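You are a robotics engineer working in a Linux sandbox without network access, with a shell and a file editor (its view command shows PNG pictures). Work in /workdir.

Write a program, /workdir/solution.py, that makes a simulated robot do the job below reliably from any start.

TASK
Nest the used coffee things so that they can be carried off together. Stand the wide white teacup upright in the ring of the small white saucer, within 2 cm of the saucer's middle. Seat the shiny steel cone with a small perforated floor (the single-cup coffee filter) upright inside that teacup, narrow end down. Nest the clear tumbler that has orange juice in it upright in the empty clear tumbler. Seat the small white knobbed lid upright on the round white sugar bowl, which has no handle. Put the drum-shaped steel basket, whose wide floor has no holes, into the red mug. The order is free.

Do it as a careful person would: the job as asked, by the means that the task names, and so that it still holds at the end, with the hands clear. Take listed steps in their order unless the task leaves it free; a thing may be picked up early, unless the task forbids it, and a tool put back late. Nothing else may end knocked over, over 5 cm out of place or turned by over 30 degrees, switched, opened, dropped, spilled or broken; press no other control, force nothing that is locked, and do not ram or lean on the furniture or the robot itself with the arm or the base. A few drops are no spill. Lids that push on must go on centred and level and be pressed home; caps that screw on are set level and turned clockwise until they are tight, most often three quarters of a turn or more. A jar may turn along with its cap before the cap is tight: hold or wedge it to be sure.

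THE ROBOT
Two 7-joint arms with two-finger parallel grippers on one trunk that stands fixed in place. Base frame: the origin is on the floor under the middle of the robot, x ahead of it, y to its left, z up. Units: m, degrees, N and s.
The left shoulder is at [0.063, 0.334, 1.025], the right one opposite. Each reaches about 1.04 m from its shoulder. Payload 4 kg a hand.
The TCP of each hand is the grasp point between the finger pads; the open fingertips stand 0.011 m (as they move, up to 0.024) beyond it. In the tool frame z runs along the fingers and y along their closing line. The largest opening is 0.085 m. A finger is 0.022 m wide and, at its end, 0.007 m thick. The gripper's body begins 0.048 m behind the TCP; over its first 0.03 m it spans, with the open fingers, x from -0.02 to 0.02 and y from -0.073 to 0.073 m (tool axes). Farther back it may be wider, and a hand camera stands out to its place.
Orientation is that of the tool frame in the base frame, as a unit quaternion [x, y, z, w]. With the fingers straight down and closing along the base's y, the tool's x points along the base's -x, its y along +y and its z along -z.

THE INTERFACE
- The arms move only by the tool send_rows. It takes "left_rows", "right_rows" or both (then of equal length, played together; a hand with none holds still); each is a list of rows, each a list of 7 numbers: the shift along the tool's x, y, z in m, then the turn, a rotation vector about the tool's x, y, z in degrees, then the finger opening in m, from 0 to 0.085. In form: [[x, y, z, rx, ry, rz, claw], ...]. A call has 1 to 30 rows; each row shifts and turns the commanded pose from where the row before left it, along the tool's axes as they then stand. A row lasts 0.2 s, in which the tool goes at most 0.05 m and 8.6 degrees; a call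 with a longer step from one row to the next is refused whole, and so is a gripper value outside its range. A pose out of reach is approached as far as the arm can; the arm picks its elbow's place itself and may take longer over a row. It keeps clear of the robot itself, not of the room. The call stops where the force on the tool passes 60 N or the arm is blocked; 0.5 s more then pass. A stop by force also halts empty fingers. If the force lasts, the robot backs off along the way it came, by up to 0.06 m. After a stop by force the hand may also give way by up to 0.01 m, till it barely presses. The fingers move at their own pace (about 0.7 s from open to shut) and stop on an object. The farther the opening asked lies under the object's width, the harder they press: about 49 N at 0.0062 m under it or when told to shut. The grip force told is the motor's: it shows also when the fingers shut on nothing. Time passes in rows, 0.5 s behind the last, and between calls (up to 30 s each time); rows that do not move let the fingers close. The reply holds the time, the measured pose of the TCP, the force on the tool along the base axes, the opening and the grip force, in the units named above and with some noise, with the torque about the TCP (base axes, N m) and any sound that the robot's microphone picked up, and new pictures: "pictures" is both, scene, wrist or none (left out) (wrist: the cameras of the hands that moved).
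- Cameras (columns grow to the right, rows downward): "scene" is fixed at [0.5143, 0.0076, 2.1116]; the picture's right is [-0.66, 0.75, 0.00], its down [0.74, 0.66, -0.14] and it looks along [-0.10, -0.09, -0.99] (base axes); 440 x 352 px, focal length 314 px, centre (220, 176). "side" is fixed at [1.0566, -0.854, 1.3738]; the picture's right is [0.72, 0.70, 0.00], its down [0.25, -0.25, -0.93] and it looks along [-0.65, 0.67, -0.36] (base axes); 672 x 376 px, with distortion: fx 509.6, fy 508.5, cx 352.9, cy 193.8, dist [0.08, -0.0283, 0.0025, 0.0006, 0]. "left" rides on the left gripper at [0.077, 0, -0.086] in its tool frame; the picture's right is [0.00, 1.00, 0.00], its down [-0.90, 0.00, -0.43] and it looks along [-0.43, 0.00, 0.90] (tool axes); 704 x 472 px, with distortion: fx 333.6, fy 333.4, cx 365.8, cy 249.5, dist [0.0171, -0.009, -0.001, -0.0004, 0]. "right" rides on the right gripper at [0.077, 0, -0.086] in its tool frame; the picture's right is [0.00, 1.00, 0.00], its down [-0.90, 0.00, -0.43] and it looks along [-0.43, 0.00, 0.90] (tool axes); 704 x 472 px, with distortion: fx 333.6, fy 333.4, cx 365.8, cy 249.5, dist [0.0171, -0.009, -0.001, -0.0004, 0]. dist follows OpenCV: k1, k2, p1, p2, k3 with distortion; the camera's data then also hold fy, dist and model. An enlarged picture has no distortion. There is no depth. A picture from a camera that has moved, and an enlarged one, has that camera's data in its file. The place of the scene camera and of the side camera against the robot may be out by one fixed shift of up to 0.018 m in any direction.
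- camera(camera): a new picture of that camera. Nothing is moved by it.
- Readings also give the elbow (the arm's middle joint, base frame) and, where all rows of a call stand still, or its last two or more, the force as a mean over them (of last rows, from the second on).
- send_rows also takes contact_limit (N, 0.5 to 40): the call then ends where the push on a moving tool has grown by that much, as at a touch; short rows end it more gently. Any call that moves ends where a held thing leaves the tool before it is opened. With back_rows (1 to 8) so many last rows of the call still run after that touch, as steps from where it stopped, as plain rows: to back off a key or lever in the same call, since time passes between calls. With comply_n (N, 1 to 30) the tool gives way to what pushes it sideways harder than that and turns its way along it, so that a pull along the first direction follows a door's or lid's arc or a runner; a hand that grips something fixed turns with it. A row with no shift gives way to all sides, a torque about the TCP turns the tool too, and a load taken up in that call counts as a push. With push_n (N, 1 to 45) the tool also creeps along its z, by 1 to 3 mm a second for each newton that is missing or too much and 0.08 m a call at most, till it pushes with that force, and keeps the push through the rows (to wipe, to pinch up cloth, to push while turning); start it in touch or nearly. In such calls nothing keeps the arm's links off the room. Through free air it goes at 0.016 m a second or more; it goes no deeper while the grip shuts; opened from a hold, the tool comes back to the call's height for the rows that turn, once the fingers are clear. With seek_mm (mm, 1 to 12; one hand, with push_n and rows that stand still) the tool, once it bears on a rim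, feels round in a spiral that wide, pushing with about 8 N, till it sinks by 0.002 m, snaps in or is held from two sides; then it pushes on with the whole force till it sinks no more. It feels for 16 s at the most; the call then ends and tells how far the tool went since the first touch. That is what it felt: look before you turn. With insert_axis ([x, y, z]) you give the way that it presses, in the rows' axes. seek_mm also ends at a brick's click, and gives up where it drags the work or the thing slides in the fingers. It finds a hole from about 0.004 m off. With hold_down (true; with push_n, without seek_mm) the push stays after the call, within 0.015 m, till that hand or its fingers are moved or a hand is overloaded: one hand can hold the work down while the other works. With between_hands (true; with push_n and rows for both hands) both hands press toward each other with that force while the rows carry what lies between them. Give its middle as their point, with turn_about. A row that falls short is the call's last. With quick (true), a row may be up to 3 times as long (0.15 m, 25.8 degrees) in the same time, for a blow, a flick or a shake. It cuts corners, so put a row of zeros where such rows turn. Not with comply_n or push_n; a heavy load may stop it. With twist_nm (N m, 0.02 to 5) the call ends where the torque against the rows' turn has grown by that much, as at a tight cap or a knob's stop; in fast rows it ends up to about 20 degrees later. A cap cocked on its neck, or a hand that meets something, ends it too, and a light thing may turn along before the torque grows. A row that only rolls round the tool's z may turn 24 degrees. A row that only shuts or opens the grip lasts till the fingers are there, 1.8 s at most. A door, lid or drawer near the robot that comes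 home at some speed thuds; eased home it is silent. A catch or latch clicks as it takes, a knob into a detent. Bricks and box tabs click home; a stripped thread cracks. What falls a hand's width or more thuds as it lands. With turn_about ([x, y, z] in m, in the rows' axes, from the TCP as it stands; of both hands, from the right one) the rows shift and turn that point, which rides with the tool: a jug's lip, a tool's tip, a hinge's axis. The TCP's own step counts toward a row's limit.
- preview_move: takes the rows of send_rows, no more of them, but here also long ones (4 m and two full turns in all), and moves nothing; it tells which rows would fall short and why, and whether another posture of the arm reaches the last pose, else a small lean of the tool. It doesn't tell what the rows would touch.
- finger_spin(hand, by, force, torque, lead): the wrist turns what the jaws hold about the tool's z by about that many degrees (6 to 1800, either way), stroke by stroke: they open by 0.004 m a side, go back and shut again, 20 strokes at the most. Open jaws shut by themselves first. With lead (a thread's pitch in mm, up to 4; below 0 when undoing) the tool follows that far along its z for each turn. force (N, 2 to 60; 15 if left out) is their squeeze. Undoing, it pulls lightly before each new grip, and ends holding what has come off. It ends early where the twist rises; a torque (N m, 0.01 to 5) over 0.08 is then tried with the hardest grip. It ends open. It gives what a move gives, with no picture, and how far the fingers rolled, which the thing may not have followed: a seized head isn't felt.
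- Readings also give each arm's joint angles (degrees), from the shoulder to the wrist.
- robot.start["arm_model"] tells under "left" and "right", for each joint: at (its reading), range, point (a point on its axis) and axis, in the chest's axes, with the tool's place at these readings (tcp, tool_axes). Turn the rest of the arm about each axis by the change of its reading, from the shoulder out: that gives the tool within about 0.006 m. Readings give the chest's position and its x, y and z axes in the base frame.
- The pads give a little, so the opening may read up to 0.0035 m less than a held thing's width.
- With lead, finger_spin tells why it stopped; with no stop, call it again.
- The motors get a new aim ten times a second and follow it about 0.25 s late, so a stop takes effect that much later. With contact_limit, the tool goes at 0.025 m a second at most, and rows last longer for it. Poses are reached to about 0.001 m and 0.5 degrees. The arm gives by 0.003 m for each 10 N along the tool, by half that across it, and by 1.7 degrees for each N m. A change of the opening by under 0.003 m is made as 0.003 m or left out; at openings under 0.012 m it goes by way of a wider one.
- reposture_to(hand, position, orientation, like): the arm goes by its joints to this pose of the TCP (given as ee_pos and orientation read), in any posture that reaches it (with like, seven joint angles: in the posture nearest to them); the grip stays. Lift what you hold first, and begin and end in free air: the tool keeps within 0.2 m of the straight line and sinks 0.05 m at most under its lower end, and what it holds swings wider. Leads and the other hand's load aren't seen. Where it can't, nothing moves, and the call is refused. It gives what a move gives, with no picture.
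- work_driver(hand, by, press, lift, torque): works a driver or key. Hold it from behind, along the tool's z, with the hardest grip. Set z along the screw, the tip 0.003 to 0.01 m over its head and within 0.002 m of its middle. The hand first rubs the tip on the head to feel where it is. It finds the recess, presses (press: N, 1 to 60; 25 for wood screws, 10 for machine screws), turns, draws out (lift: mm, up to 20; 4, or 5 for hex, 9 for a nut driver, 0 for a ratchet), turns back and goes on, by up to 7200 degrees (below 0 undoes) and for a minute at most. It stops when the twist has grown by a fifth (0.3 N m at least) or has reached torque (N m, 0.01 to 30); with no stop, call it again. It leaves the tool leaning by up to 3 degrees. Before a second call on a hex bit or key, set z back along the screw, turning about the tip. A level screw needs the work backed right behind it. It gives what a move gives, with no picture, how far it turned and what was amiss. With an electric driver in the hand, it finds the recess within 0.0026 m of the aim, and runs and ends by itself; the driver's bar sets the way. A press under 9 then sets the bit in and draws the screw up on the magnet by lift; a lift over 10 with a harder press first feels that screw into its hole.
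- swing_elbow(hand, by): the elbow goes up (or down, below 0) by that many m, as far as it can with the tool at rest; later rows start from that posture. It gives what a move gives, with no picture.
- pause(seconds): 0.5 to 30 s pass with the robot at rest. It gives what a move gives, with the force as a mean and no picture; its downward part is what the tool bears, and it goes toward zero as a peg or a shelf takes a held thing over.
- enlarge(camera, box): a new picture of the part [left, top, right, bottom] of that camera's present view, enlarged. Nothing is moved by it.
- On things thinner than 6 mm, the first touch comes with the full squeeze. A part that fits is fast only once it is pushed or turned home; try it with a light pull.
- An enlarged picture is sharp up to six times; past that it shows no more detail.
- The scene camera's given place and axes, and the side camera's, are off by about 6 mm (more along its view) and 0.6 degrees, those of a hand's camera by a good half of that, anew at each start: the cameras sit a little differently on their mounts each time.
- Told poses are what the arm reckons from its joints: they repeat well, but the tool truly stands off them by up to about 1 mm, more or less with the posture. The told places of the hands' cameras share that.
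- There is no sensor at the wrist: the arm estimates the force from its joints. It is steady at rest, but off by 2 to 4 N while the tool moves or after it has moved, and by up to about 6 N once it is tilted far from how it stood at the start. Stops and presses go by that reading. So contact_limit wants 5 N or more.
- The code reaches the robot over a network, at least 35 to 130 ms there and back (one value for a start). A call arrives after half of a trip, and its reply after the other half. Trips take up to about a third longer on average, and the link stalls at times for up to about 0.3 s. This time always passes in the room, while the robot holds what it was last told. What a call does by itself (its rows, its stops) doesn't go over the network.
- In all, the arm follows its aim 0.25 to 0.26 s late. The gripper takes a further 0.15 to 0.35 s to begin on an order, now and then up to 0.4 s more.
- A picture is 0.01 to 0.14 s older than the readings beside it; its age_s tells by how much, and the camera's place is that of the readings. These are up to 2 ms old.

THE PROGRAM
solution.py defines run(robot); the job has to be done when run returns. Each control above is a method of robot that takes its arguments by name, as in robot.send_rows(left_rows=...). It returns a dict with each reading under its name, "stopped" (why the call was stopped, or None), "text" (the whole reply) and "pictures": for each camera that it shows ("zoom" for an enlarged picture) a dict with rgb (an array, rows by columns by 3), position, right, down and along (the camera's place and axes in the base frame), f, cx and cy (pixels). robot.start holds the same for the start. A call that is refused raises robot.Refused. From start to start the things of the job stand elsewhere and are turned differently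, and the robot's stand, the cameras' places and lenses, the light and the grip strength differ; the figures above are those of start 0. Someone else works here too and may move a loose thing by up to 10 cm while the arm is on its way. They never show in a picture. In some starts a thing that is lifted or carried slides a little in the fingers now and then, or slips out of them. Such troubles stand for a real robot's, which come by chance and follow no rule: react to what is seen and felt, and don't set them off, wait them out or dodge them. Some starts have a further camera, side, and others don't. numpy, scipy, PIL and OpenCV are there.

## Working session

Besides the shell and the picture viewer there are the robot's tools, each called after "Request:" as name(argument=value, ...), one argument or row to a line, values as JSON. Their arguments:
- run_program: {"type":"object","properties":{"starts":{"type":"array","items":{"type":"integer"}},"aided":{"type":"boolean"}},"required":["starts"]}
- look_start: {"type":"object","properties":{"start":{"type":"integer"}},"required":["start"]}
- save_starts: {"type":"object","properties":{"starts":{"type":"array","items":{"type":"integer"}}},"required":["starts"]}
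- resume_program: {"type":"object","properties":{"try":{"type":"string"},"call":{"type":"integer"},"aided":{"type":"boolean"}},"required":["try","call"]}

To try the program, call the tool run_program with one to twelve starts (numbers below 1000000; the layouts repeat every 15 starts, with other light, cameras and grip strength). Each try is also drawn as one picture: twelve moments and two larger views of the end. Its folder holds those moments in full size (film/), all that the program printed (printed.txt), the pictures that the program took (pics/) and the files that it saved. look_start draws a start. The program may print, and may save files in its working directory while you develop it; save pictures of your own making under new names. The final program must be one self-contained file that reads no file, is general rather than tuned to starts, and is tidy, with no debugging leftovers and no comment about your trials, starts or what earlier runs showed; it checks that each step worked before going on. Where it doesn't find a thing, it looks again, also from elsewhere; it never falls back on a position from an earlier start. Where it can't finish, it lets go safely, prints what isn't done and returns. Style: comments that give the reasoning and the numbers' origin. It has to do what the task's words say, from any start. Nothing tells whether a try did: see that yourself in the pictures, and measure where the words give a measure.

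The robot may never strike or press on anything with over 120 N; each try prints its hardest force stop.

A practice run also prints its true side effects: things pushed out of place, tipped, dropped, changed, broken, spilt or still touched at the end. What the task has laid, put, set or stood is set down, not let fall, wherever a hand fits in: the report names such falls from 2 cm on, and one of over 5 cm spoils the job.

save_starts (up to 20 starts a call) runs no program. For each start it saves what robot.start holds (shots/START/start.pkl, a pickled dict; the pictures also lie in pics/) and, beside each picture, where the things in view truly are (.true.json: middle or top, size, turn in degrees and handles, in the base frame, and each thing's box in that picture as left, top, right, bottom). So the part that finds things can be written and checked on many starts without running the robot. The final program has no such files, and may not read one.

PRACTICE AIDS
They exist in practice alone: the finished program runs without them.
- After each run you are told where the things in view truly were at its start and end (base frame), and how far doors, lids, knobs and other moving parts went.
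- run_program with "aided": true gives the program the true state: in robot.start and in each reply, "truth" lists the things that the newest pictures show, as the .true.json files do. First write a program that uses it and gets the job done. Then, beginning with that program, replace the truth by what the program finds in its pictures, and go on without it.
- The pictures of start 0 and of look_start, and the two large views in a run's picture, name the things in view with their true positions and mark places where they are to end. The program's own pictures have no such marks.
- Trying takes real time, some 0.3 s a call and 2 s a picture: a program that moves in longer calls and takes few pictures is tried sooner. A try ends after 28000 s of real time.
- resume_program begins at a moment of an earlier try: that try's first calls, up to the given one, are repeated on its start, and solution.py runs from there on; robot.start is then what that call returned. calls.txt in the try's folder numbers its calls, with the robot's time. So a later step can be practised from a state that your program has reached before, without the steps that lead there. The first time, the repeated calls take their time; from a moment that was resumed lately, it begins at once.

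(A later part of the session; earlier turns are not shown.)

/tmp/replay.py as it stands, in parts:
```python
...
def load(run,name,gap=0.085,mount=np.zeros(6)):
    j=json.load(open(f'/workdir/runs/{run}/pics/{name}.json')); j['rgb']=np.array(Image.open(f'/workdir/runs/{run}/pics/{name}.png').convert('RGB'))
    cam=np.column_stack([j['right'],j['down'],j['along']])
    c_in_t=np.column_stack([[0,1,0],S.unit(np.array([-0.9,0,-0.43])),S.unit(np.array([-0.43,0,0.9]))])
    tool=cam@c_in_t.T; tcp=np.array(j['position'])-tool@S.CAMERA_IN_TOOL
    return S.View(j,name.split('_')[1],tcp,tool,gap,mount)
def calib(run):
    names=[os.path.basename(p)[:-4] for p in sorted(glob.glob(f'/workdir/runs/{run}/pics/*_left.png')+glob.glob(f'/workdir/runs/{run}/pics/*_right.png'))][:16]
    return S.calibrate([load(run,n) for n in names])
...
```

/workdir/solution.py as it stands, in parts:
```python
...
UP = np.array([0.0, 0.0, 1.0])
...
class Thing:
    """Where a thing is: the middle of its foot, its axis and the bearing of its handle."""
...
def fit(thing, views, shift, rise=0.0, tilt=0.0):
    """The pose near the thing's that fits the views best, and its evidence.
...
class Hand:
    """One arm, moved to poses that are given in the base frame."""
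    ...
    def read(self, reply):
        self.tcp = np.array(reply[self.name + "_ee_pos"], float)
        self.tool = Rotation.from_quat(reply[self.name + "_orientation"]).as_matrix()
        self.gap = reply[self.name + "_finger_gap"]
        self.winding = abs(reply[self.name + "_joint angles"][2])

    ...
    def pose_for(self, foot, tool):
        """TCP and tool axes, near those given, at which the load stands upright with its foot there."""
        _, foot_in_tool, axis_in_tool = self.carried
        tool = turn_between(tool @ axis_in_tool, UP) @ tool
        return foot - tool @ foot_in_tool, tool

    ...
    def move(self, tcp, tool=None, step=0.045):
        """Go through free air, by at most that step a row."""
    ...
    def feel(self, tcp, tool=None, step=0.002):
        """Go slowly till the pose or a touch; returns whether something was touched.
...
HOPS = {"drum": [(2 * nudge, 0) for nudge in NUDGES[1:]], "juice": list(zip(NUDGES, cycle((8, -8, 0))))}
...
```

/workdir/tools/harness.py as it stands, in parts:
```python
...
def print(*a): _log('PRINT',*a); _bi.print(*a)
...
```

Request:
run_program(
  starts=[3003,3004,3005,3006,3007,3008,3009,3010,3011,3012,3013,3014],
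  aided=false,
)

```text
start 3003: the program ran to its end; ended at 287 s after 176 calls; force stops 0; side effects: none; picture: runs/057_start3003/film.png
truly, at the start (base frame, m): teacup middle [0.549, 0.385, 0.941], turned -90.0 degrees; saucer middle [0.572, 0.196, 0.92], turned -179.0 degrees; single filter basket middle [0.436, 0.122, 0.923], turned 163.0 degrees; teacup top [0.549, 0.397, 0.917], turned -90.0 degrees; sugar bowl lid middle [0.441, 0.01, 0.928], turned -55.0 degrees; sugar bowl middle [0.584, 0.03, 0.942], turned -126.0 degrees; tumbler middle [0.433, -0.182, 0.956], turned -66.0 degrees; tumbler middle [0.578, -0.377, 0.956], turned -139.0 degrees; blind filter basket middle [0.587, -0.176, 0.922], turned 151.0 degrees; mug middle [0.445, -0.437, 0.957], turned 103.0 degrees
truly, at the end (base frame, m): teacup middle [0.572, 0.183, 0.947], turned -90.0 degrees; saucer middle [0.572, 0.196, 0.92], turned -179.0 degrees; single filter basket middle [0.572, 0.194, 0.936], turned 162.0 degrees; teacup top [0.572, 0.195, 0.923], turned -90.0 degrees; sugar bowl lid middle [0.585, 0.03, 0.986], turned -55.0 degrees; sugar bowl middle [0.584, 0.03, 0.942], turned -126.0 degrees; tumbler middle [0.578, -0.377, 1.03], turned -83.0 degrees; tumbler middle [0.578, -0.377, 0.956], turned -139.0 degrees; blind filter basket middle [0.449, -0.454, 0.965], turned 137.0 degrees; mug middle [0.445, -0.437, 0.957], turned 103.0 degrees; sponge middle [0.695, -0.62, 0.926]; teaspoon middle [0.695, 0.52, 0.917], turned -87.0 degrees; grinder brush middle [0.677, 0.701, 0.92], turned -88.0 degrees
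truly, parts that move: steam knob turns from 0 (shut) to 90 (open) degrees: 0 at the start, 0 to 0 on the way, 0 at the end; kitchen scale tare button slides from 0 (shut) to 2 (open) mm: -0 at the start, -0 to -0 on the way, -0 at the end; steam wand turns from 0 (shut) to 38 (open) degrees: -0 at the start, -0 to -0 on the way, -0 at the end

start 3004: the program ran to its end; ended at 282 s after 176 calls; force stops 0; side effects: none; picture: runs/057_start3004/film.png
truly, at the start (base frame, m): teacup middle [0.447, 0.538, 0.941], turned -90.0 degrees; saucer middle [0.669, 0.279, 0.92], turned -88.0 degrees; single filter basket middle [0.449, 0.158, 0.923], turned 78.0 degrees; teacup top [0.447, 0.55, 0.917], turned -90.0 degrees; sugar bowl lid middle [0.478, 0.044, 0.928], turned -144.0 degrees; sugar bowl middle [0.6, 0.03, 0.942], turned -90.0 degrees; tumbler middle [0.446, -0.113, 0.956], turned 73.0 degrees; tumbler middle [0.481, -0.452, 0.956], turned -17.0 degrees; blind filter basket middle [0.603, -0.088, 0.922], turned 113.0 degrees; mug middle [0.595, -0.29, 0.957], turned -155.0 degrees
truly, at the end (base frame, m): teacup middle [0.666, 0.27, 0.947], turned -107.0 degrees; saucer middle [0.669, 0.279, 0.92], turned -88.0 degrees; single filter basket middle [0.67, 0.281, 0.936], turned 78.0 degrees; teacup top [0.67, 0.281, 0.923], turned -107.0 degrees; sugar bowl lid middle [0.6, 0.029, 0.986], turned -144.0 degrees; sugar bowl middle [0.6, 0.03, 0.942], turned -90.0 degrees; tumbler middle [0.481, -0.452, 1.03], turned 60.0 degrees; tumbler middle [0.481, -0.452, 0.956], turned -17.0 degrees; blind filter basket middle [0.614, -0.284, 0.935], turned 168.0 degrees; mug middle [0.595, -0.29, 0.957], turned -156.0 degrees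; teaspoon middle [0.695, 0.57, 0.917], turned -87.0 degrees
truly, parts that move: one-cup button slides from 0 (shut) to 2 (open) mm: -0 at the start, -0 to -0 on the way, -0 at the end; power button slides from 0 (shut) to 2 (open) mm: -0 at the start, -0 to -0 on the way, -0 at the end; two-cup button slides from 0 (shut) to 2 (open) mm: -0 at the start, -0 to -0 on the way, -0 at the end; hot water button slides from 0 (shut) to 2 (open) mm: -0 at the start, -0 to -0 on the way, -0 at the end; grind size dial turns from 0 (shut) to 120 (open) degrees: 60 at the start, 60 to 60 on the way, 60 at the end; kitchen scale tare button slides from 0 (shut) to 2 (open) mm: -0 at the start, -0 to -0 on the way, -0 at the end; steam knob turns from 0 (shut) to 90 (open) degrees: 0 at the start, 0 to 0 on the way, 0 at the end; steam wand turns from 0 (shut) to 38 (open) degrees: -0 at the start, -0 to -0 on the way, -0 at the end

start 3005: the program ran to its end; ended at 306 s after 191 calls; force stops 0; side effects: none; picture: runs/057_start3005/film.png
truly, at the start (base frame, m): teacup middle [0.444, 0.386, 0.941], turned -90.0 degrees; saucer middle [0.578, 0.157, 0.92], turned 5.0 degrees; single filter basket middle [0.432, 0.061, 0.923], turned -26.0 degrees; teacup top [0.444, 0.398, 0.917], turned -90.0 degrees; sugar bowl lid middle [0.46, -0.07, 0.928], turned -90.0 degrees; sugar bowl middle [0.584, -0.018, 0.942], turned -33.0 degrees; tumbler middle [0.519, -0.17, 0.956], turned 5.0 degrees; tumbler middle [0.477, -0.492, 0.956], turned 140.0 degrees; blind filter basket middle [0.626, -0.219, 0.922], turned -3.0 degrees; mug middle [0.55, -0.366, 0.957], turned 9.0 degrees
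truly, at the end (base frame, m): teacup middle [0.575, 0.144, 0.947], turned -103.0 degrees; saucer middle [0.578, 0.157, 0.92], turned 5.0 degrees; single filter basket middle [0.577, 0.155, 0.936], turned -24.0 degrees; teacup top [0.578, 0.156, 0.923], turned -103.0 degrees; sugar bowl lid middle [0.584, -0.018, 0.986], turned -60.0 degrees; sugar bowl middle [0.584, -0.018, 0.942], turned -33.0 degrees; tumbler middle [0.477, -0.492, 1.03], turned -9.0 degrees; tumbler middle [0.477, -0.492, 0.956], turned 140.0 degrees; blind filter basket middle [0.533, -0.374, 0.935], turned 9.0 degrees; mug middle [0.55, -0.368, 0.957], turned 10.0 degrees; grinder brush middle [0.677, 0.651, 0.92], turned -88.0 degrees; sponge middle [0.695, -0.67, 0.926]
truly, parts that move: power button slides from 0 (shut) to 2 (open) mm: -0 at the start, -0 to -0 on the way, -0 at the end; one-cup button slides from 0 (shut) to 2 (open) mm: -0 at the start, -0 to -0 on the way, -0 at the end; two-cup button slides from 0 (shut) to 2 (open) mm: -0 at the start, -0 to -0 on the way, -0 at the end; grind size dial turns from 0 (shut) to 120 (open) degrees: 60 at the start, 60 to 60 on the way, 60 at the end; hot water button slides from 0 (shut) to 2 (open) mm: -0 at the start, -0 to -0 on the way, -0 at the end; grind button slides from 0 (shut) to 2 (open) mm: -0 at the start, -0 to -0 on the way, -0 at the end; kitchen scale tare button slides from 0 (shut) to 2 (open) mm: -0 at the start, -0 to -0 on the way, -0 at the end; steam knob turns from 0 (shut) to 90 (open) degrees: 0 at the start, 0 to 0 on the way, 0 at the end
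Setback: the lid has slid too far in the fingers.

start 3006: the program ran to its end; ended at 300 s after 203 calls; force stops 0; side effects: none; picture: runs/057_start3006/film.png
truly, at the start (base frame, m): teacup middle [0.428, 0.287, 0.941], turned -90.0 degrees; saucer middle [0.58, 0.18, 0.92], turned -90.0 degrees; single filter basket middle [0.449, 0.059, 0.923], turned -79.0 degrees; teacup top [0.428, 0.299, 0.917], turned -90.0 degrees; sugar bowl lid middle [0.423, -0.077, 0.928], turned -170.0 degrees; sugar bowl middle [0.58, -0.04, 0.942], turned 5.0 degrees; tumbler middle [0.489, -0.219, 0.956], turned -173.0 degrees; tumbler middle [0.453, -0.47, 0.956], turned -74.0 degrees; blind filter basket middle [0.622, -0.158, 0.922], turned 95.0 degrees; mug middle [0.566, -0.619, 0.957], turned 71.0 degrees
truly, at the end (base frame, m): teacup middle [0.583, 0.169, 0.947], turned -88.0 degrees; saucer middle [0.58, 0.18, 0.92], turned -90.0 degrees; single filter basket middle [0.582, 0.18, 0.936], turned -79.0 degrees; teacup top [0.582, 0.181, 0.923], turned -88.0 degrees; sugar bowl lid middle [0.58, -0.04, 0.986], turned -158.0 degrees; sugar bowl middle [0.58, -0.04, 0.942], turned 5.0 degrees; tumbler middle [0.453, -0.47, 1.03], turned -178.0 degrees; tumbler middle [0.453, -0.47, 0.956], turned -74.0 degrees; blind filter basket middle [0.56, -0.636, 0.965], turned 111.0 degrees; mug middle [0.566, -0.619, 0.957], turned 71.0 degrees; grinder brush middle [0.677, 0.651, 0.92], turned -88.0 degrees; sponge middle [0.695, -0.67, 0.926]
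truly, parts that move: power button slides from 0 (shut) to 2 (open) mm: -0 at the start, -0 to -0 on the way, -0 at the end; one-cup button slides from 0 (shut) to 2 (open) mm: -0 at the start, -0 to -0 on the way, -0 at the end; two-cup button slides from 0 (shut) to 2 (open) mm: -0 at the start, -0 to -0 on the way, -0 at the end; grind size dial turns from 0 (shut) to 120 (open) degrees: 60 at the start, 60 to 60 on the way, 60 at the end; hot water button slides from 0 (shut) to 2 (open) mm: -0 at the start, -0 to -0 on the way, -0 at the end; kitchen scale tare button slides from 0 (shut) to 2 (open) mm: -0 at the start, -0 to -0 on the way, -0 at the end; steam knob turns from 0 (shut) to 90 (open) degrees: 0 at the start, 0 to 0 on the way, 0 at the end; top drawer slides from 0 (shut) to 475 (open) mm: 0 at the start, 0 to 0 on the way, 0 at the end
Setback: the teacup is not where it was.
Setback: the right arm was stopped: stopped in row 5 (right hand): the held thing left the tool; the commanded pose is now the measured one.

start 3007: the program ran to its end; ended at 282 s after 174 calls; force stops 0; side effects: none; picture: runs/057_start3007/film.png
truly, at the start (base frame, m): teacup middle [0.455, 0.646, 0.941], turned -90.0 degrees; saucer middle [0.654, 0.388, 0.92], turned -172.0 degrees; single filter basket middle [0.602, 0.144, 0.923], turned -81.0 degrees; teacup top [0.455, 0.658, 0.917], turned -90.0 degrees; sugar bowl lid middle [0.436, 0.049, 0.928], turned -126.0 degrees; sugar bowl middle [0.567, 0.027, 0.942], turned 15.0 degrees; tumbler middle [0.46, -0.112, 0.956], turned -144.0 degrees; tumbler middle [0.437, -0.244, 0.956], turned -14.0 degrees; blind filter basket middle [0.609, -0.098, 0.922], turned 114.0 degrees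; mug middle [0.505, -0.371, 0.957], turned -30.0 degrees
truly, at the end (base frame, m): teacup middle [0.651, 0.378, 0.947], turned -105.0 degrees; saucer middle [0.654, 0.388, 0.92], turned -172.0 degrees; single filter basket middle [0.656, 0.389, 0.936], turned -67.0 degrees; teacup top [0.654, 0.389, 0.923], turned -105.0 degrees; sugar bowl lid middle [0.567, 0.027, 0.986], turned -126.0 degrees; sugar bowl middle [0.567, 0.027, 0.942], turned 15.0 degrees; tumbler middle [0.437, -0.243, 1.03], turned -143.0 degrees; tumbler middle [0.437, -0.243, 0.956], turned -14.0 degrees; blind filter basket middle [0.493, -0.362, 0.935], turned 129.0 degrees; mug middle [0.505, -0.371, 0.957], turned -30.0 degrees; sponge middle [0.695, -0.57, 0.926]; teaspoon middle [0.695, 0.57, 0.917], turned -87.0 degrees
truly, parts that move: one-cup button slides from 0 (shut) to 2 (open) mm: -0 at the start, -0 to -0 on the way, -0 at the end; power button slides from 0 (shut) to 2 (open) mm: -0 at the start, -0 to -0 on the way, -0 at the end; two-cup button slides from 0 (shut) to 2 (open) mm: -0 at the start, -0 to -0 on the way, -0 at the end; hot water button slides from 0 (shut) to 2 (open) mm: -0 at the start, -0 to -0 on the way, -0 at the end; kitchen scale tare button slides from 0 (shut) to 2 (open) mm: -0 at the start, -0 to -0 on the way, -0 at the end; steam knob turns from 0 (shut) to 90 (open) degrees: 0 at the start, 0 to 0 on the way, 0 at the end; steam wand turns from 0 (shut) to 38 (open) degrees: -0 at the start, -0 to -0 on the way, -0 at the end

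start 3008: the program ran to its end; ended at 273 s after 177 calls; force stops 0; side effects: none; picture: runs/057_start3008/film.png
truly, at the start (base frame, m): teacup middle [0.536, 0.519, 0.941], turned -90.0 degrees; saucer middle [0.58, 0.18, 0.92], turned -90.0 degrees; single filter basket middle [0.614, 0.041, 0.923], turned -49.0 degrees; teacup top [0.536, 0.531, 0.917], turned -90.0 degrees; sugar bowl lid middle [0.443, 0.032, 0.928], turned -89.0 degrees; sugar bowl middle [0.594, -0.123, 0.942], turned 4.0 degrees; tumbler middle [0.49, -0.188, 0.956], turned -179.0 degrees; tumbler middle [0.629, -0.404, 0.956], turned -150.0 degrees; blind filter basket middle [0.62, -0.239, 0.922], turned -3.0 degrees; mug middle [0.531, -0.555, 0.957], turned 33.0 degrees
truly, at the end (base frame, m): teacup middle [0.576, 0.168, 0.947], turned -106.0 degrees; saucer middle [0.58, 0.18, 0.92], turned -90.0 degrees; single filter basket middle [0.579, 0.179, 0.936], turned -47.0 degrees; teacup top [0.58, 0.179, 0.923], turned -106.0 degrees; sugar bowl lid middle [0.595, -0.123, 0.986], turned -88.0 degrees; sugar bowl middle [0.594, -0.123, 0.942], turned 4.0 degrees; tumbler middle [0.629, -0.405, 1.03], turned 166.0 degrees; tumbler middle [0.629, -0.404, 0.956], turned -150.0 degrees; blind filter basket middle [0.516, -0.565, 0.965], turned 27.0 degrees; mug middle [0.531, -0.555, 0.957], turned 33.0 degrees; grinder brush middle [0.677, 0.651, 0.92], turned -88.0 degrees; sponge middle [0.695, -0.67, 0.926]
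truly, parts that move: grind size dial turns from 0 (shut) to 120 (open) degrees: 60 at the start, 60 to 60 on the way, 60 at the end; kitchen scale tare button slides from 0 (shut) to 2 (open) mm: -0 at the start, -0 to -0 on the way, -0 at the end; steam knob turns from 0 (shut) to 90 (open) degrees: 0 at the start, 0 to 0 on the way, 0 at the end; steam wand turns from 0 (shut) to 38 (open) degrees: -0 at the start, -0 to -0 on the way, -0 at the end

start 3009: the program ran to its end; ended at 316 s after 188 calls; force stops 0; side effects: glass does not stay where it was left; picture: runs/057_start3009/film.png
truly, at the start (base frame, m): teacup middle [0.631, 0.483, 0.941], turned -90.0 degrees; saucer middle [0.506, 0.295, 0.92], turned 90.0 degrees; single filter basket middle [0.553, 0.086, 0.923], turned 147.0 degrees; teacup top [0.631, 0.495, 0.917], turned -90.0 degrees; sugar bowl lid middle [0.51, -0.02, 0.928], turned -90.0 degrees; sugar bowl middle [0.67, 0.043, 0.942], turned 3.0 degrees; tumbler middle [0.497, -0.129, 0.956], turned 117.0 degrees; tumbler middle [0.524, -0.485, 0.956], turned -161.0 degrees; blind filter basket middle [0.655, -0.145, 0.922], turned 147.0 degrees; mug middle [0.635, -0.333, 0.957], turned 4.0 degrees
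truly, at the end (base frame, m): teacup middle [0.508, 0.282, 0.947], turned -88.0 degrees; saucer middle [0.506, 0.295, 0.92], turned 90.0 degrees; single filter basket middle [0.508, 0.294, 0.936], turned 150.0 degrees; teacup top [0.507, 0.294, 0.923], turned -88.0 degrees; sugar bowl lid middle [0.67, 0.042, 0.986], turned -75.0 degrees; sugar bowl middle [0.67, 0.043, 0.942], turned 3.0 degrees; tumbler middle [0.523, -0.482, 1.033], turned 89.0 degrees; tumbler middle [0.524, -0.485, 0.957], turned -179.0 degrees; blind filter basket middle [0.616, -0.334, 0.965], turned 133.0 degrees; mug middle [0.635, -0.333, 0.957], turned 4.0 degrees
truly, parts that move: power button slides from 0 (shut) to 2 (open) mm: -0 at the start, -0 to -0 on the way, -0 at the end; one-cup button slides from 0 (shut) to 2 (open) mm: -0 at the start, -0 to -0 on the way, -0 at the end; two-cup button slides from 0 (shut) to 2 (open) mm: -0 at the start, -0 to -0 on the way, -0 at the end; hot water button slides from 0 (shut) to 2 (open) mm: -0 at the start, -0 to -0 on the way, -0 at the end; steam knob turns from 0 (shut) to 90 (open) degrees: 0 at the start, 0 to 0 on the way, 0 at the end; kitchen scale tare button slides from 0 (shut) to 2 (open) mm: -0 at the start, -0 to -0 on the way, -0 at the end; steam wand turns from 0 (shut) to 38 (open) degrees: -0 at the start, -0 to -0 on the way, -0 at the end

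start 3010: the program ran to its end; ended at 277 s after 178 calls; force stops 0; side effects: none; picture: runs/057_start3010/film.png
truly, at the start (base frame, m): teacup middle [0.537, 0.575, 0.941], turned -90.0 degrees; saucer middle [0.487, 0.4, 0.92], turned -42.0 degrees; single filter basket middle [0.574, 0.039, 0.923], turned -158.0 degrees; teacup top [0.537, 0.587, 0.917], turned -90.0 degrees; sugar bowl lid middle [0.513, 0.203, 0.928], turned -21.0 degrees; sugar bowl middle [0.609, -0.072, 0.942], turned -97.0 degrees; tumbler middle [0.466, -0.128, 0.956], turned -75.0 degrees; tumbler middle [0.445, -0.403, 0.956], turned -107.0 degrees; blind filter basket middle [0.611, -0.189, 0.922], turned -51.0 degrees; mug middle [0.585, -0.462, 0.957], turned -36.0 degrees
truly, at the end (base frame, m): teacup middle [0.484, 0.389, 0.947], turned -105.0 degrees; saucer middle [0.487, 0.4, 0.92], turned -42.0 degrees; single filter basket middle [0.487, 0.401, 0.936], turned -144.0 degrees; teacup top [0.488, 0.401, 0.923], turned -105.0 degrees; sugar bowl lid middle [0.61, -0.072, 0.986], turned -21.0 degrees; sugar bowl middle [0.609, -0.072, 0.942], turned -97.0 degrees; tumbler middle [0.445, -0.403, 1.03], turned -82.0 degrees; tumbler middle [0.445, -0.404, 0.956], turned -107.0 degrees; blind filter basket middle [0.572, -0.452, 0.964], turned -4.0 degrees; mug middle [0.585, -0.462, 0.957], turned -36.0 degrees; sponge middle [0.695, -0.62, 0.926]; teaspoon middle [0.695, 0.52, 0.917], turned -87.0 degrees; grinder brush middle [0.677, 0.701, 0.92], turned -88.0 degrees
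truly, parts that move: power button slides from 0 (shut) to 2 (open) mm: -0 at the start, -0 to -0 on the way, -0 at the end; one-cup button slides from 0 (shut) to 2 (open) mm: -0 at the start, -0 to -0 on the way, -0 at the end; two-cup button slides from 0 (shut) to 2 (open) mm: -0 at the start, -0 to -0 on the way, -0 at the end; hot water button slides from 0 (shut) to 2 (open) mm: -0 at the start, -0 to -0 on the way, -0 at the end; grind size dial turns from 0 (shut) to 120 (open) degrees: 60 at the start, 60 to 60 on the way, 60 at the end; kitchen scale tare button slides from 0 (shut) to 2 (open) mm: -0 at the start, -0 to -0 on the way, -0 at the end; steam knob turns from 0 (shut) to 90 (open) degrees: 0 at the start, 0 to 0 on the way, 0 at the end; steam wand turns from 0 (shut) to 38 (open) degrees: -0 at the start, -0 to -0 on the way, -0 at the end

start 3011: the program ran to its end; ended at 275 s after 177 calls; force stops 0; side effects: none; picture: runs/057_start3011/film.png
truly, at the start (base frame, m): teacup middle [0.445, 0.489, 0.941], turned -90.0 degrees; saucer middle [0.458, 0.301, 0.92], turned -82.0 degrees; single filter basket middle [0.569, 0.083, 0.923], turned -94.0 degrees; teacup top [0.445, 0.501, 0.917], turned -90.0 degrees; sugar bowl lid middle [0.451, -0.02, 0.928], turned -1.0 degrees; sugar bowl middle [0.455, 0.152, 0.942], turned -4.0 degrees; tumbler middle [0.455, -0.159, 0.956], turned 72.0 degrees; tumbler middle [0.441, -0.421, 0.956], turned -19.0 degrees; blind filter basket middle [0.618, -0.169, 0.922], turned -84.0 degrees; mug middle [0.586, -0.464, 0.957], turned 27.0 degrees
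truly, at the end (base frame, m): teacup middle [0.459, 0.289, 0.947], turned -88.0 degrees; saucer middle [0.458, 0.301, 0.92], turned -82.0 degrees; single filter basket middle [0.458, 0.301, 0.936], turned -93.0 degrees; teacup top [0.458, 0.301, 0.923], turned -88.0 degrees; sugar bowl lid middle [0.454, 0.152, 0.986], turned -6.0 degrees; sugar bowl middle [0.455, 0.152, 0.942], turned -4.0 degrees; tumbler middle [0.441, -0.421, 1.03], turned 55.0 degrees; tumbler middle [0.44, -0.421, 0.956], turned -19.0 degrees; blind filter basket middle [0.569, -0.472, 0.964], turned -100.0 degrees; mug middle [0.586, -0.464, 0.957], turned 27.0 degrees; sponge middle [0.695, -0.62, 0.926]; teaspoon middle [0.695, 0.52, 0.917], turned -87.0 degrees; grinder brush middle [0.677, 0.701, 0.92], turned -88.0 degrees
truly, parts that move: power button slides from 0 (shut) to 2 (open) mm: -0 at the start, -0 to -0 on the way, -0 at the end; one-cup button slides from 0 (shut) to 2 (open) mm: -0 at the start, -0 to -0 on the way, -0 at the end; two-cup button slides from 0 (shut) to 2 (open) mm: -0 at the start, -0 to -0 on the way, -0 at the end; hot water button slides from 0 (shut) to 2 (open) mm: -0 at the start, -0 to -0 on the way, -0 at the end; grind size dial turns from 0 (shut) to 120 (open) degrees: 60 at the start, 60 to 60 on the way, 60 at the end; kitchen scale tare button slides from 0 (shut) to 2 (open) mm: -0 at the start, -0 to -0 on the way, -0 at the end; steam knob turns from 0 (shut) to 90 (open) degrees: 0 at the start, 0 to 0 on the way, 0 at the end; steam wand turns from 0 (shut) to 38 (open) degrees: -0 at the start, -0 to -0 on the way, -0 at the end

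start 3012: the program ran to its end; ended at 269 s after 176 calls; force stops 0; side effects: none; picture: runs/057_start3012/film.png
truly, at the start (base frame, m): teacup middle [0.613, 0.372, 0.941], turned -90.0 degrees; saucer middle [0.737, 0.223, 0.92], turned -91.0 degrees; single filter basket middle [0.502, 0.141, 0.923], turned 131.0 degrees; teacup top [0.613, 0.384, 0.917], turned -90.0 degrees; sugar bowl lid middle [0.559, 0.0, 0.928], turned -111.0 degrees; sugar bowl middle [0.672, 0.018, 0.942], turned -179.0 degrees; tumbler middle [0.52, -0.138, 0.956], turned -127.0 degrees; tumbler middle [0.655, -0.394, 0.956], turned 166.0 degrees; blind filter basket middle [0.673, -0.151, 0.922], turned -80.0 degrees; mug middle [0.494, -0.415, 0.957], turned -173.0 degrees
truly, at the end (base frame, m): teacup middle [0.736, 0.212, 0.947], turned -92.0 degrees; saucer middle [0.737, 0.223, 0.92], turned -91.0 degrees; single filter basket middle [0.737, 0.224, 0.936], turned 127.0 degrees; teacup top [0.737, 0.224, 0.923], turned -92.0 degrees; sugar bowl lid middle [0.672, 0.018, 0.986], turned -110.0 degrees; sugar bowl middle [0.672, 0.018, 0.942], turned -179.0 degrees; tumbler middle [0.655, -0.394, 1.03], turned -142.0 degrees; tumbler middle [0.655, -0.394, 0.956], turned 167.0 degrees; blind filter basket middle [0.512, -0.413, 0.965], turned -97.0 degrees; mug middle [0.494, -0.415, 0.957], turned -173.0 degrees
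truly, parts that move: power button slides from 0 (shut) to 2 (open) mm: -0 at the start, -0 to -0 on the way, -0 at the end; one-cup button slides from 0 (shut) to 2 (open) mm: -0 at the start, -0 to -0 on the way, -0 at the end; two-cup button slides from 0 (shut) to 2 (open) mm: -0 at the start, -0 to -0 on the way, -0 at the end; hot water button slides from 0 (shut) to 2 (open) mm: -0 at the start, -0 to -0 on the way, -0 at the end; grind size dial turns from 0 (shut) to 120 (open) degrees: 60 at the start, 60 to 60 on the way, 60 at the end; steam knob turns from 0 (shut) to 90 (open) degrees: 0 at the start, 0 to 0 on the way, 0 at the end; kitchen scale tare button slides from 0 (shut) to 2 (open) mm: -0 at the start, -0 to -0 on the way, -0 at the end; steam wand turns from 0 (shut) to 38 (open) degrees: -0 at the start, -0 to -0 on the way, -0 at the end

start 3013: the program ran to its end; ended at 282 s after 176 calls; force stops 0; side effects: none; picture: runs/057_start3013/film.png
truly, at the start (base frame, m): teacup middle [0.492, 0.46, 0.941], turned -90.0 degrees; saucer middle [0.58, 0.28, 0.92], turned -90.0 degrees; single filter basket middle [0.472, -0.011, 0.923], turned 105.0 degrees; teacup top [0.492, 0.472, 0.917], turned -90.0 degrees; sugar bowl lid middle [0.622, -0.07, 0.928], turned -99.0 degrees; sugar bowl middle [0.595, 0.054, 0.942], turned 25.0 degrees; tumbler middle [0.418, -0.131, 0.956], turned -90.0 degrees; tumbler middle [0.452, -0.239, 0.956], turned 83.0 degrees; blind filter basket middle [0.516, -0.137, 0.922], turned -22.0 degrees; mug middle [0.605, -0.39, 0.957], turned -75.0 degrees
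truly, at the end (base frame, m): teacup middle [0.579, 0.268, 0.947], turned -105.0 degrees; saucer middle [0.58, 0.28, 0.92], turned -90.0 degrees; single filter basket middle [0.582, 0.279, 0.936], turned 91.0 degrees; teacup top [0.582, 0.28, 0.923], turned -105.0 degrees; sugar bowl lid middle [0.596, 0.054, 0.986], turned -99.0 degrees; sugar bowl middle [0.595, 0.054, 0.942], turned 25.0 degrees; tumbler middle [0.452, -0.239, 1.03], turned -89.0 degrees; tumbler middle [0.452, -0.239, 0.956], turned 83.0 degrees; blind filter basket middle [0.602, -0.375, 0.935], turned -34.0 degrees; mug middle [0.605, -0.39, 0.957], turned -75.0 degrees; sponge middle [0.695, -0.57, 0.926]; teaspoon middle [0.695, 0.57, 0.917], turned -87.0 degrees
truly, parts that move: one-cup button slides from 0 (shut) to 2 (open) mm: -0 at the start, -0 to -0 on the way, -0 at the end; power button slides from 0 (shut) to 2 (open) mm: -0 at the start, -0 to -0 on the way, -0 at the end; two-cup button slides from 0 (shut) to 2 (open) mm: -0 at the start, -0 to -0 on the way, -0 at the end; hot water button slides from 0 (shut) to 2 (open) mm: -0 at the start, -0 to -0 on the way, -0 at the end; grind size dial turns from 0 (shut) to 120 (open) degrees: 60 at the start, 60 to 60 on the way, 60 at the end; kitchen scale tare button slides from 0 (shut) to 2 (open) mm: -0 at the start, -0 to -0 on the way, -0 at the end; steam knob turns from 0 (shut) to 90 (open) degrees: 0 at the start, 0 to 0 on the way, 0 at the end; steam wand turns from 0 (shut) to 38 (open) degrees: -0 at the start, -0 to -0 on the way, -0 at the end

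start 3014: the program ran to its end; ended at 278 s after 175 calls; force stops 0; side effects: none; picture: runs/057_start3014/film.png
truly, at the start (base frame, m): teacup middle [0.611, 0.563, 0.941], turned -90.0 degrees; saucer middle [0.564, 0.288, 0.92], turned -177.0 degrees; single filter basket middle [0.467, 0.145, 0.923], turned -175.0 degrees; teacup top [0.611, 0.575, 0.917], turned -90.0 degrees; sugar bowl lid middle [0.482, -0.004, 0.928], turned 148.0 degrees; sugar bowl middle [0.619, 0.115, 0.942], turned 6.0 degrees; tumbler middle [0.451, -0.122, 0.956], turned 23.0 degrees; tumbler middle [0.567, -0.228, 0.956], turned -85.0 degrees; blind filter basket middle [0.609, -0.076, 0.922], turned 42.0 degrees; mug middle [0.477, -0.482, 0.957], turned 9.0 degrees
truly, at the end (base frame, m): teacup middle [0.561, 0.276, 0.947], turned -106.0 degrees; saucer middle [0.564, 0.288, 0.92], turned -177.0 degrees; single filter basket middle [0.565, 0.287, 0.936], turned -176.0 degrees; teacup top [0.564, 0.288, 0.923], turned -106.0 degrees; sugar bowl lid middle [0.619, 0.114, 0.986], turned 163.0 degrees; sugar bowl middle [0.619, 0.115, 0.942], turned 6.0 degrees; tumbler middle [0.567, -0.228, 1.03], turned 24.0 degrees; tumbler middle [0.567, -0.228, 0.956], turned -85.0 degrees; blind filter basket middle [0.459, -0.485, 0.965], turned 26.0 degrees; mug middle [0.477, -0.482, 0.957], turned 9.0 degrees; sponge middle [0.695, -0.57, 0.926]; teaspoon middle [0.695, 0.57, 0.917], turned -87.0 degrees
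truly, parts that move: grind size dial turns from 0 (shut) to 120 (open) degrees: 60 at the start, 60 to 60 on the way, 60 at the end; steam knob turns from 0 (shut) to 90 (open) degrees: 0 at the start, 0 to 0 on the way, 0 at the end; kitchen scale tare button slides from 0 (shut) to 2 (open) mm: -0 at the start, -0 to -0 on the way, -0 at the end; steam wand turns from 0 (shut) to 38 (open) degrees: -0 at the start, -0 to -0 on the way, -0 at the end
```

```bash
cd /workdir && cp solution.py tools/final_v6.py && rm -rf src_v6 && cp -r src src_v6 && ls runs/057_start3009/pics | grep png | sed 's/.png//' | tail -22 | tr '\n' ' '; echo; sed -n 136,172p runs/057_start3009/calls.txt | cut -c1-120 | tr '\n' ';'; echo; ls runs/057_start3006/pics | grep png | sed 's/.png//' | sed -n 38,75p | tr '\n' ' '
```

```text
140_right 142_right 147_right 152_right 154_right 156_right 159_right 164_right 166_right 169_right 192_right 194_right 196_right 198_right 201_right 203_right 205_right 207_right 210_left 213_left 215_left 217_left 
136 238.8 s send_rows;137 240.6 s send_rows;138 242.1 s send_rows;139 242.2 s camera;140 245.3 s send_rows;141 245.5 s camera;142 250.6 s send_rows;143 250.8 s camera;144 254.5 s send_rows;145 256.1 s send_rows;146 259.6 s send_rows;147 260.7 s send_rows;148 262.4 s send_rows;149 263.8 s send_rows;150 265.3 s send_rows;151 266.5 s send_rows;152 268.3 s send_rows;153 269.3 s send_rows;154 271.2 s send_rows;155 272.8 s send_rows;156 274.7 s send_rows;157 275.7 s send_rows;158 277.1 s send_rows;159 278.1 s send_rows;160 279.5 s send_rows;161 281.2 s send_rows;162 282.9 s send_rows;163 284.8 s send_rows;164 284.9 s camera;165 286.2 s send_rows;166 286.3 s camera;167 288.7 s send_rows;168 288.8 s camera;169 290.6 s send_rows;170 290.8 s camera;171 293.8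 s send_rows;172 293.9 s camera;
109_left 113_right 115_right 121_right 123_right 125_right 127_right 129_right 131_right 134_right 139_right 141_right 143_right 151_right 153_right 157_right 159_right 164_right 166_right 169_right 173_right 179_right 181_right 183_right 185_right 190_right 193_right 195_right 205_right 207_right 209_right 211_right 213_right 216_right 218_right 220_right 224_left 227_left 
```

View /workdir/runs/057_start3009/film.png

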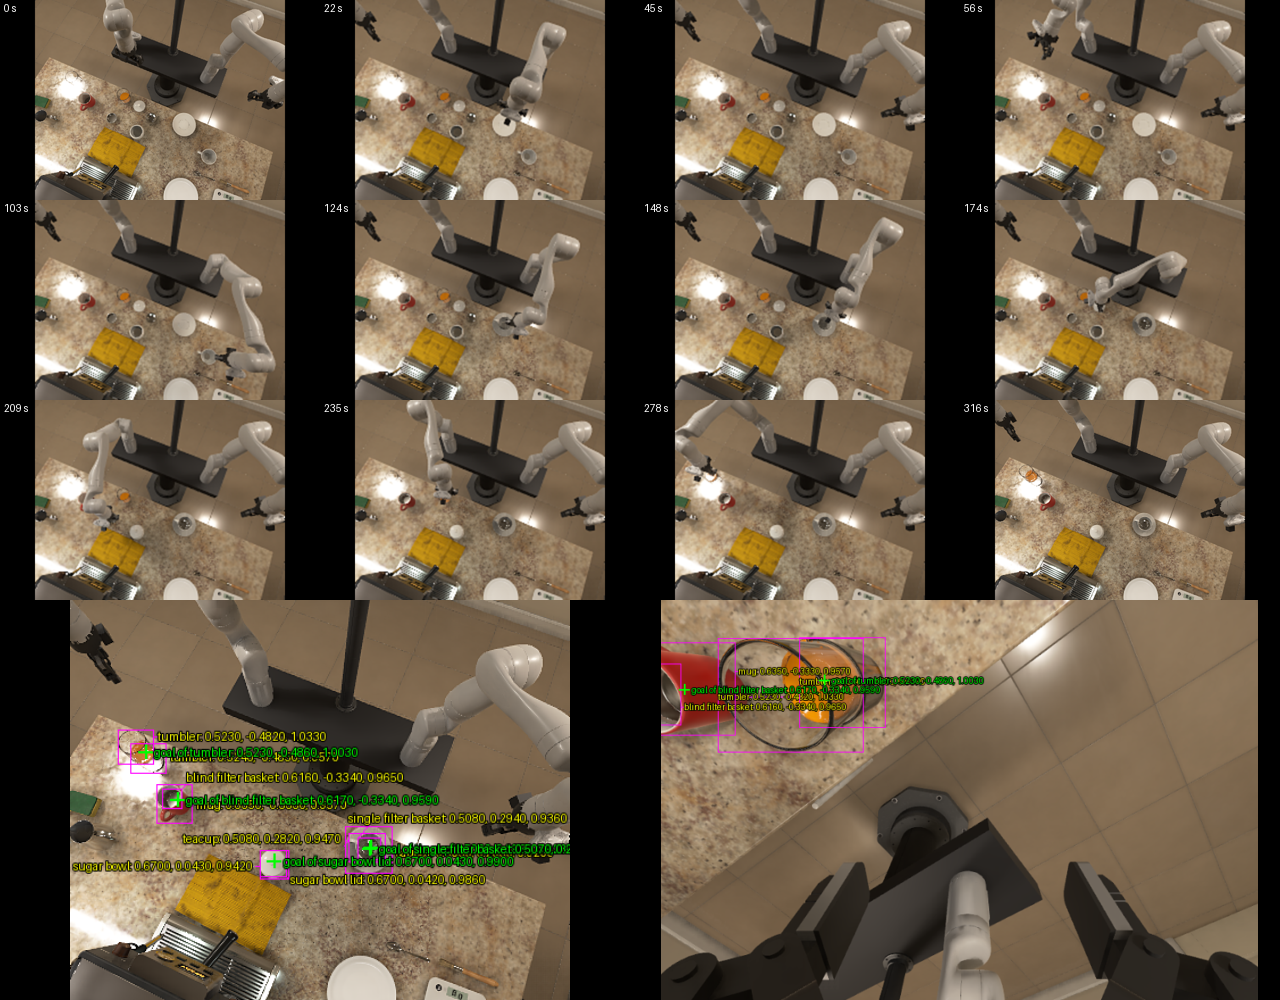

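```bash
cd /workdir && cat > /tmp/probe.py <<'E'

def _state(robot):
    reply = robot.camera(camera='scene')
    G = sorted([t for t in reply['truth'] if t['name'] == 'tumbler'], key=lambda t: t['centre'][2])
    return G

def _show(tag, hand):
    G = _state(hand.robot); c = [np.array(t['centre']) for t in G]
    f = hand.robot.pause(seconds=0.5)['right_contact_force']
    print(tag, 'tcp', hand.tcp.round(4), 'F', f, '| up', G[-1]['centre'], 'tilt', G[-1]['tilt'], 'yaw', G[-1]['yaw'], '| low', G[0]['centre'], 'tilt', G[0]['tilt'], 'yaw', G[0]['yaw'])
    return G

def run(robot):
    robot.start = robot.pause(seconds=0.5)
    hand = Hand(robot, 'right'); hand.gap_asked = 0.0
    G = _show('first', hand); print(G[-1])
    tcp0, tool0 = hand.tcp.copy(), hand.tool.copy()
    hand.load = Thing('juice', np.array(G[-1]['centre']) - 0.046 * UP)
    foot = np.r_[hand.load.foot[:2], 0.984]
    for shift, turn in HOPS['juice']:
        tool = Rotation.from_euler('z', turn, degrees=True).as_matrix() @ tool0
        hand.move(*hand.pose_for(foot + shift + 0.0095 * UP, tool), step=0.02)
        hand.feel(*hand.pose_for(foot + shift - 0.0125 * UP, tool))
        _show(f'{(shift[:2]*1000).round(1)} {turn}', hand)
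E
cat tools/final_v6.py /tmp/probe.py > solution.py
python3 - <<'E'
import sys; sys.path.insert(0,'/tmp')
import importlib.util, numpy as np
import shutil; 
exec(open('/tmp/replay.py').read().split("if __name__")[0])
np.set_printoptions(precision=4,suppress=True)
run='057_start3009'; mounts,counter=calib(run); print(counter)
L=lambda n,g=0.085: load(run,f'{n:03d}_right',g,mounts['right'])
t,s=S.fit(S.Thing('glass',[0.524,-0.485,counter]),[L(169,0.005)],0.003); print('glass',t.foot,s)
for ns in ((192,194),(196,198)):
    t,s=S.fit(S.Thing('juice',[0.524,-0.485,counter+0.074]),[L(n) for n in ns],0.003,0.003,5); print(ns,t.foot,t.axis,round(t.tilt,1),round(s,2))
E
```

```text
0.9089459086250743
glass [ 0.5237 -0.4858  0.9089] 0.75549704
(192, 194) [ 0.5262 -0.4871  0.983 ] [-0.0843  0.0053  0.9964] 4.8 0.62
(196, 198) [ 0.5263 -0.4866  0.9823] [-0.0728  0.0528  0.9959] 5.2 0.69
```

Request:
resume_program(
  try="057_start3009",
  call=146,
  aided=true,
)

```text
start 3009: the program ran to its end; ended at 293 s after 31 calls; force stops 0; side effects: glass is still touched; picture: runs/058_start3009/film.png
truly, at the start (base frame, m): teacup middle [0.631, 0.483, 0.941], turned -90.0 degrees; saucer middle [0.506, 0.295, 0.92], turned 90.0 degrees; single filter basket middle [0.553, 0.086, 0.923], turned 147.0 degrees; teacup top [0.631, 0.495, 0.917], turned -90.0 degrees; sugar bowl lid middle [0.51, -0.02, 0.928], turned -90.0 degrees; sugar bowl middle [0.67, 0.043, 0.942], turned 3.0 degrees; tumbler middle [0.497, -0.129, 0.956], turned 117.0 degrees; tumbler middle [0.524, -0.485, 0.956], turned -161.0 degrees; blind filter basket middle [0.655, -0.145, 0.922], turned 147.0 degrees; mug middle [0.635, -0.333, 0.957], turned 4.0 degrees
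truly, at the end (base frame, m): teacup middle [0.508, 0.282, 0.947], turned -88.0 degrees; saucer middle [0.506, 0.295, 0.92], turned 90.0 degrees; single filter basket middle [0.508, 0.294, 0.936], turned 150.0 degrees; teacup top [0.507, 0.294, 0.923], turned -88.0 degrees; sugar bowl lid middle [0.67, 0.042, 0.986], turned -75.0 degrees; sugar bowl middle [0.67, 0.043, 0.942], turned 3.0 degrees; tumbler middle [0.524, -0.486, 1.03], turned 111.0 degrees; tumbler middle [0.523, -0.486, 0.956], turned -150.0 degrees; blind filter basket middle [0.616, -0.334, 0.965], turned 133.0 degrees; mug middle [0.635, -0.333, 0.957], turned 4.0 degrees; sponge middle [0.745, -0.62, 0.926]; steel milk jug middle [0.81, -0.49, 0.965], turned 110.0 degrees
truly, parts that move: power button slides from 0 (shut) to 2 (open) mm: -0 at the start, -0 to -0 on the way, -0 at the end; one-cup button slides from 0 (shut) to 2 (open) mm: -0 at the start, -0 to -0 on the way, -0 at the end; two-cup button slides from 0 (shut) to 2 (open) mm: -0 at the start, -0 to -0 on the way, -0 at the end; hot water button slides from 0 (shut) to 2 (open) mm: -0 at the start, -0 to -0 on the way, -0 at the end; steam knob turns from 0 (shut) to 90 (open) degrees: 0 at the start, 0 to 0 on the way, 0 at the end; kitchen scale tare button slides from 0 (shut) to 2 (open) mm: -0 at the start, -0 to -0 on the way, -0 at the end; top drawer slides from 0 (shut) to 475 (open) mm: 0 at the start, 0 to 0 on the way, 0 at the end; second drawer slides from 0 (shut) to 475 (open) mm: 0 at the start, 0 to 0 on the way, 0 at the end
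first tcp [ 0.5237 -0.4488  1.0725] F [0.3, -1.0, -2.2] | up [0.524, -0.485, 1.03] tilt 0 yaw 103.0 | low [0.524, -0.485, 0.956] tilt 0 yaw -160.0
{'name': 'tumbler', 'centre': [0.524, -0.485, 1.03], 'size': [0.08, 0.078, 0.092], 'yaw': 103.0, 'tilt': 0, 'foot_top_z': [0.984, 1.076]}
[0. 0.] 8 tcp [ 0.5184 -0.4492  1.0738] F [-1.9, 0.5, 0.4] | up [0.523, -0.485, 1.031] tilt 0 yaw 111.0 | low [0.522, -0.485, 0.957] tilt 1 yaw -151.0
[1.2 0. ] -8 tcp [ 0.5302 -0.4494  1.078 ] F [-0.4, -0.1, -1.8] | up [0.525, -0.486, 1.036] tilt 0 yaw 95.0 | low [0.525, -0.486, 0.956] tilt 0 yaw -154.0
[-1.2  0. ] 0 tcp [ 0.5231 -0.449   1.0728] F [0.5, -0.8, -0.5] | up [0.523, -0.485, 1.031] tilt 0 yaw 103.0 | low [0.523, -0.485, 0.956] tilt 1 yaw -152.0
[0.6 1. ] 8 tcp [ 0.5183 -0.4482  1.0731] F [-1.2, -1.0, -2.1] | up [0.524, -0.484, 1.031] tilt 0 yaw 111.0 | low [0.523, -0.484, 0.956] tilt 0 yaw -150.0
[-0.6 -1. ] -8 tcp [ 0.5289 -0.4501  1.0776] F [-0.3, 0.5, -1.4] | up [0.524, -0.486, 1.036] tilt 0 yaw 95.0 | low [0.524, -0.486, 0.956] tilt 1 yaw -153.0
[-0.6  1. ] 0 tcp [ 0.5237 -0.4475  1.0722] F [-0.4, 0.2, -1.6] | up [0.523, -0.484, 1.03] tilt 0 yaw 103.0 | low [0.523, -0.485, 0.956] tilt 0 yaw -152.0
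[ 0.6 -1. ] 8 tcp [ 0.5187 -0.45    1.0727] F [0.4, 0.1, -1.2] | up [0.524, -0.486, 1.03] tilt 0 yaw 111.0 | low [0.523, -0.486, 0.956] tilt 0 yaw -150.0
```

```bash
cd /workdir && cp tools/final_v6.py solution.py && echo restored
```

```text
restored
```

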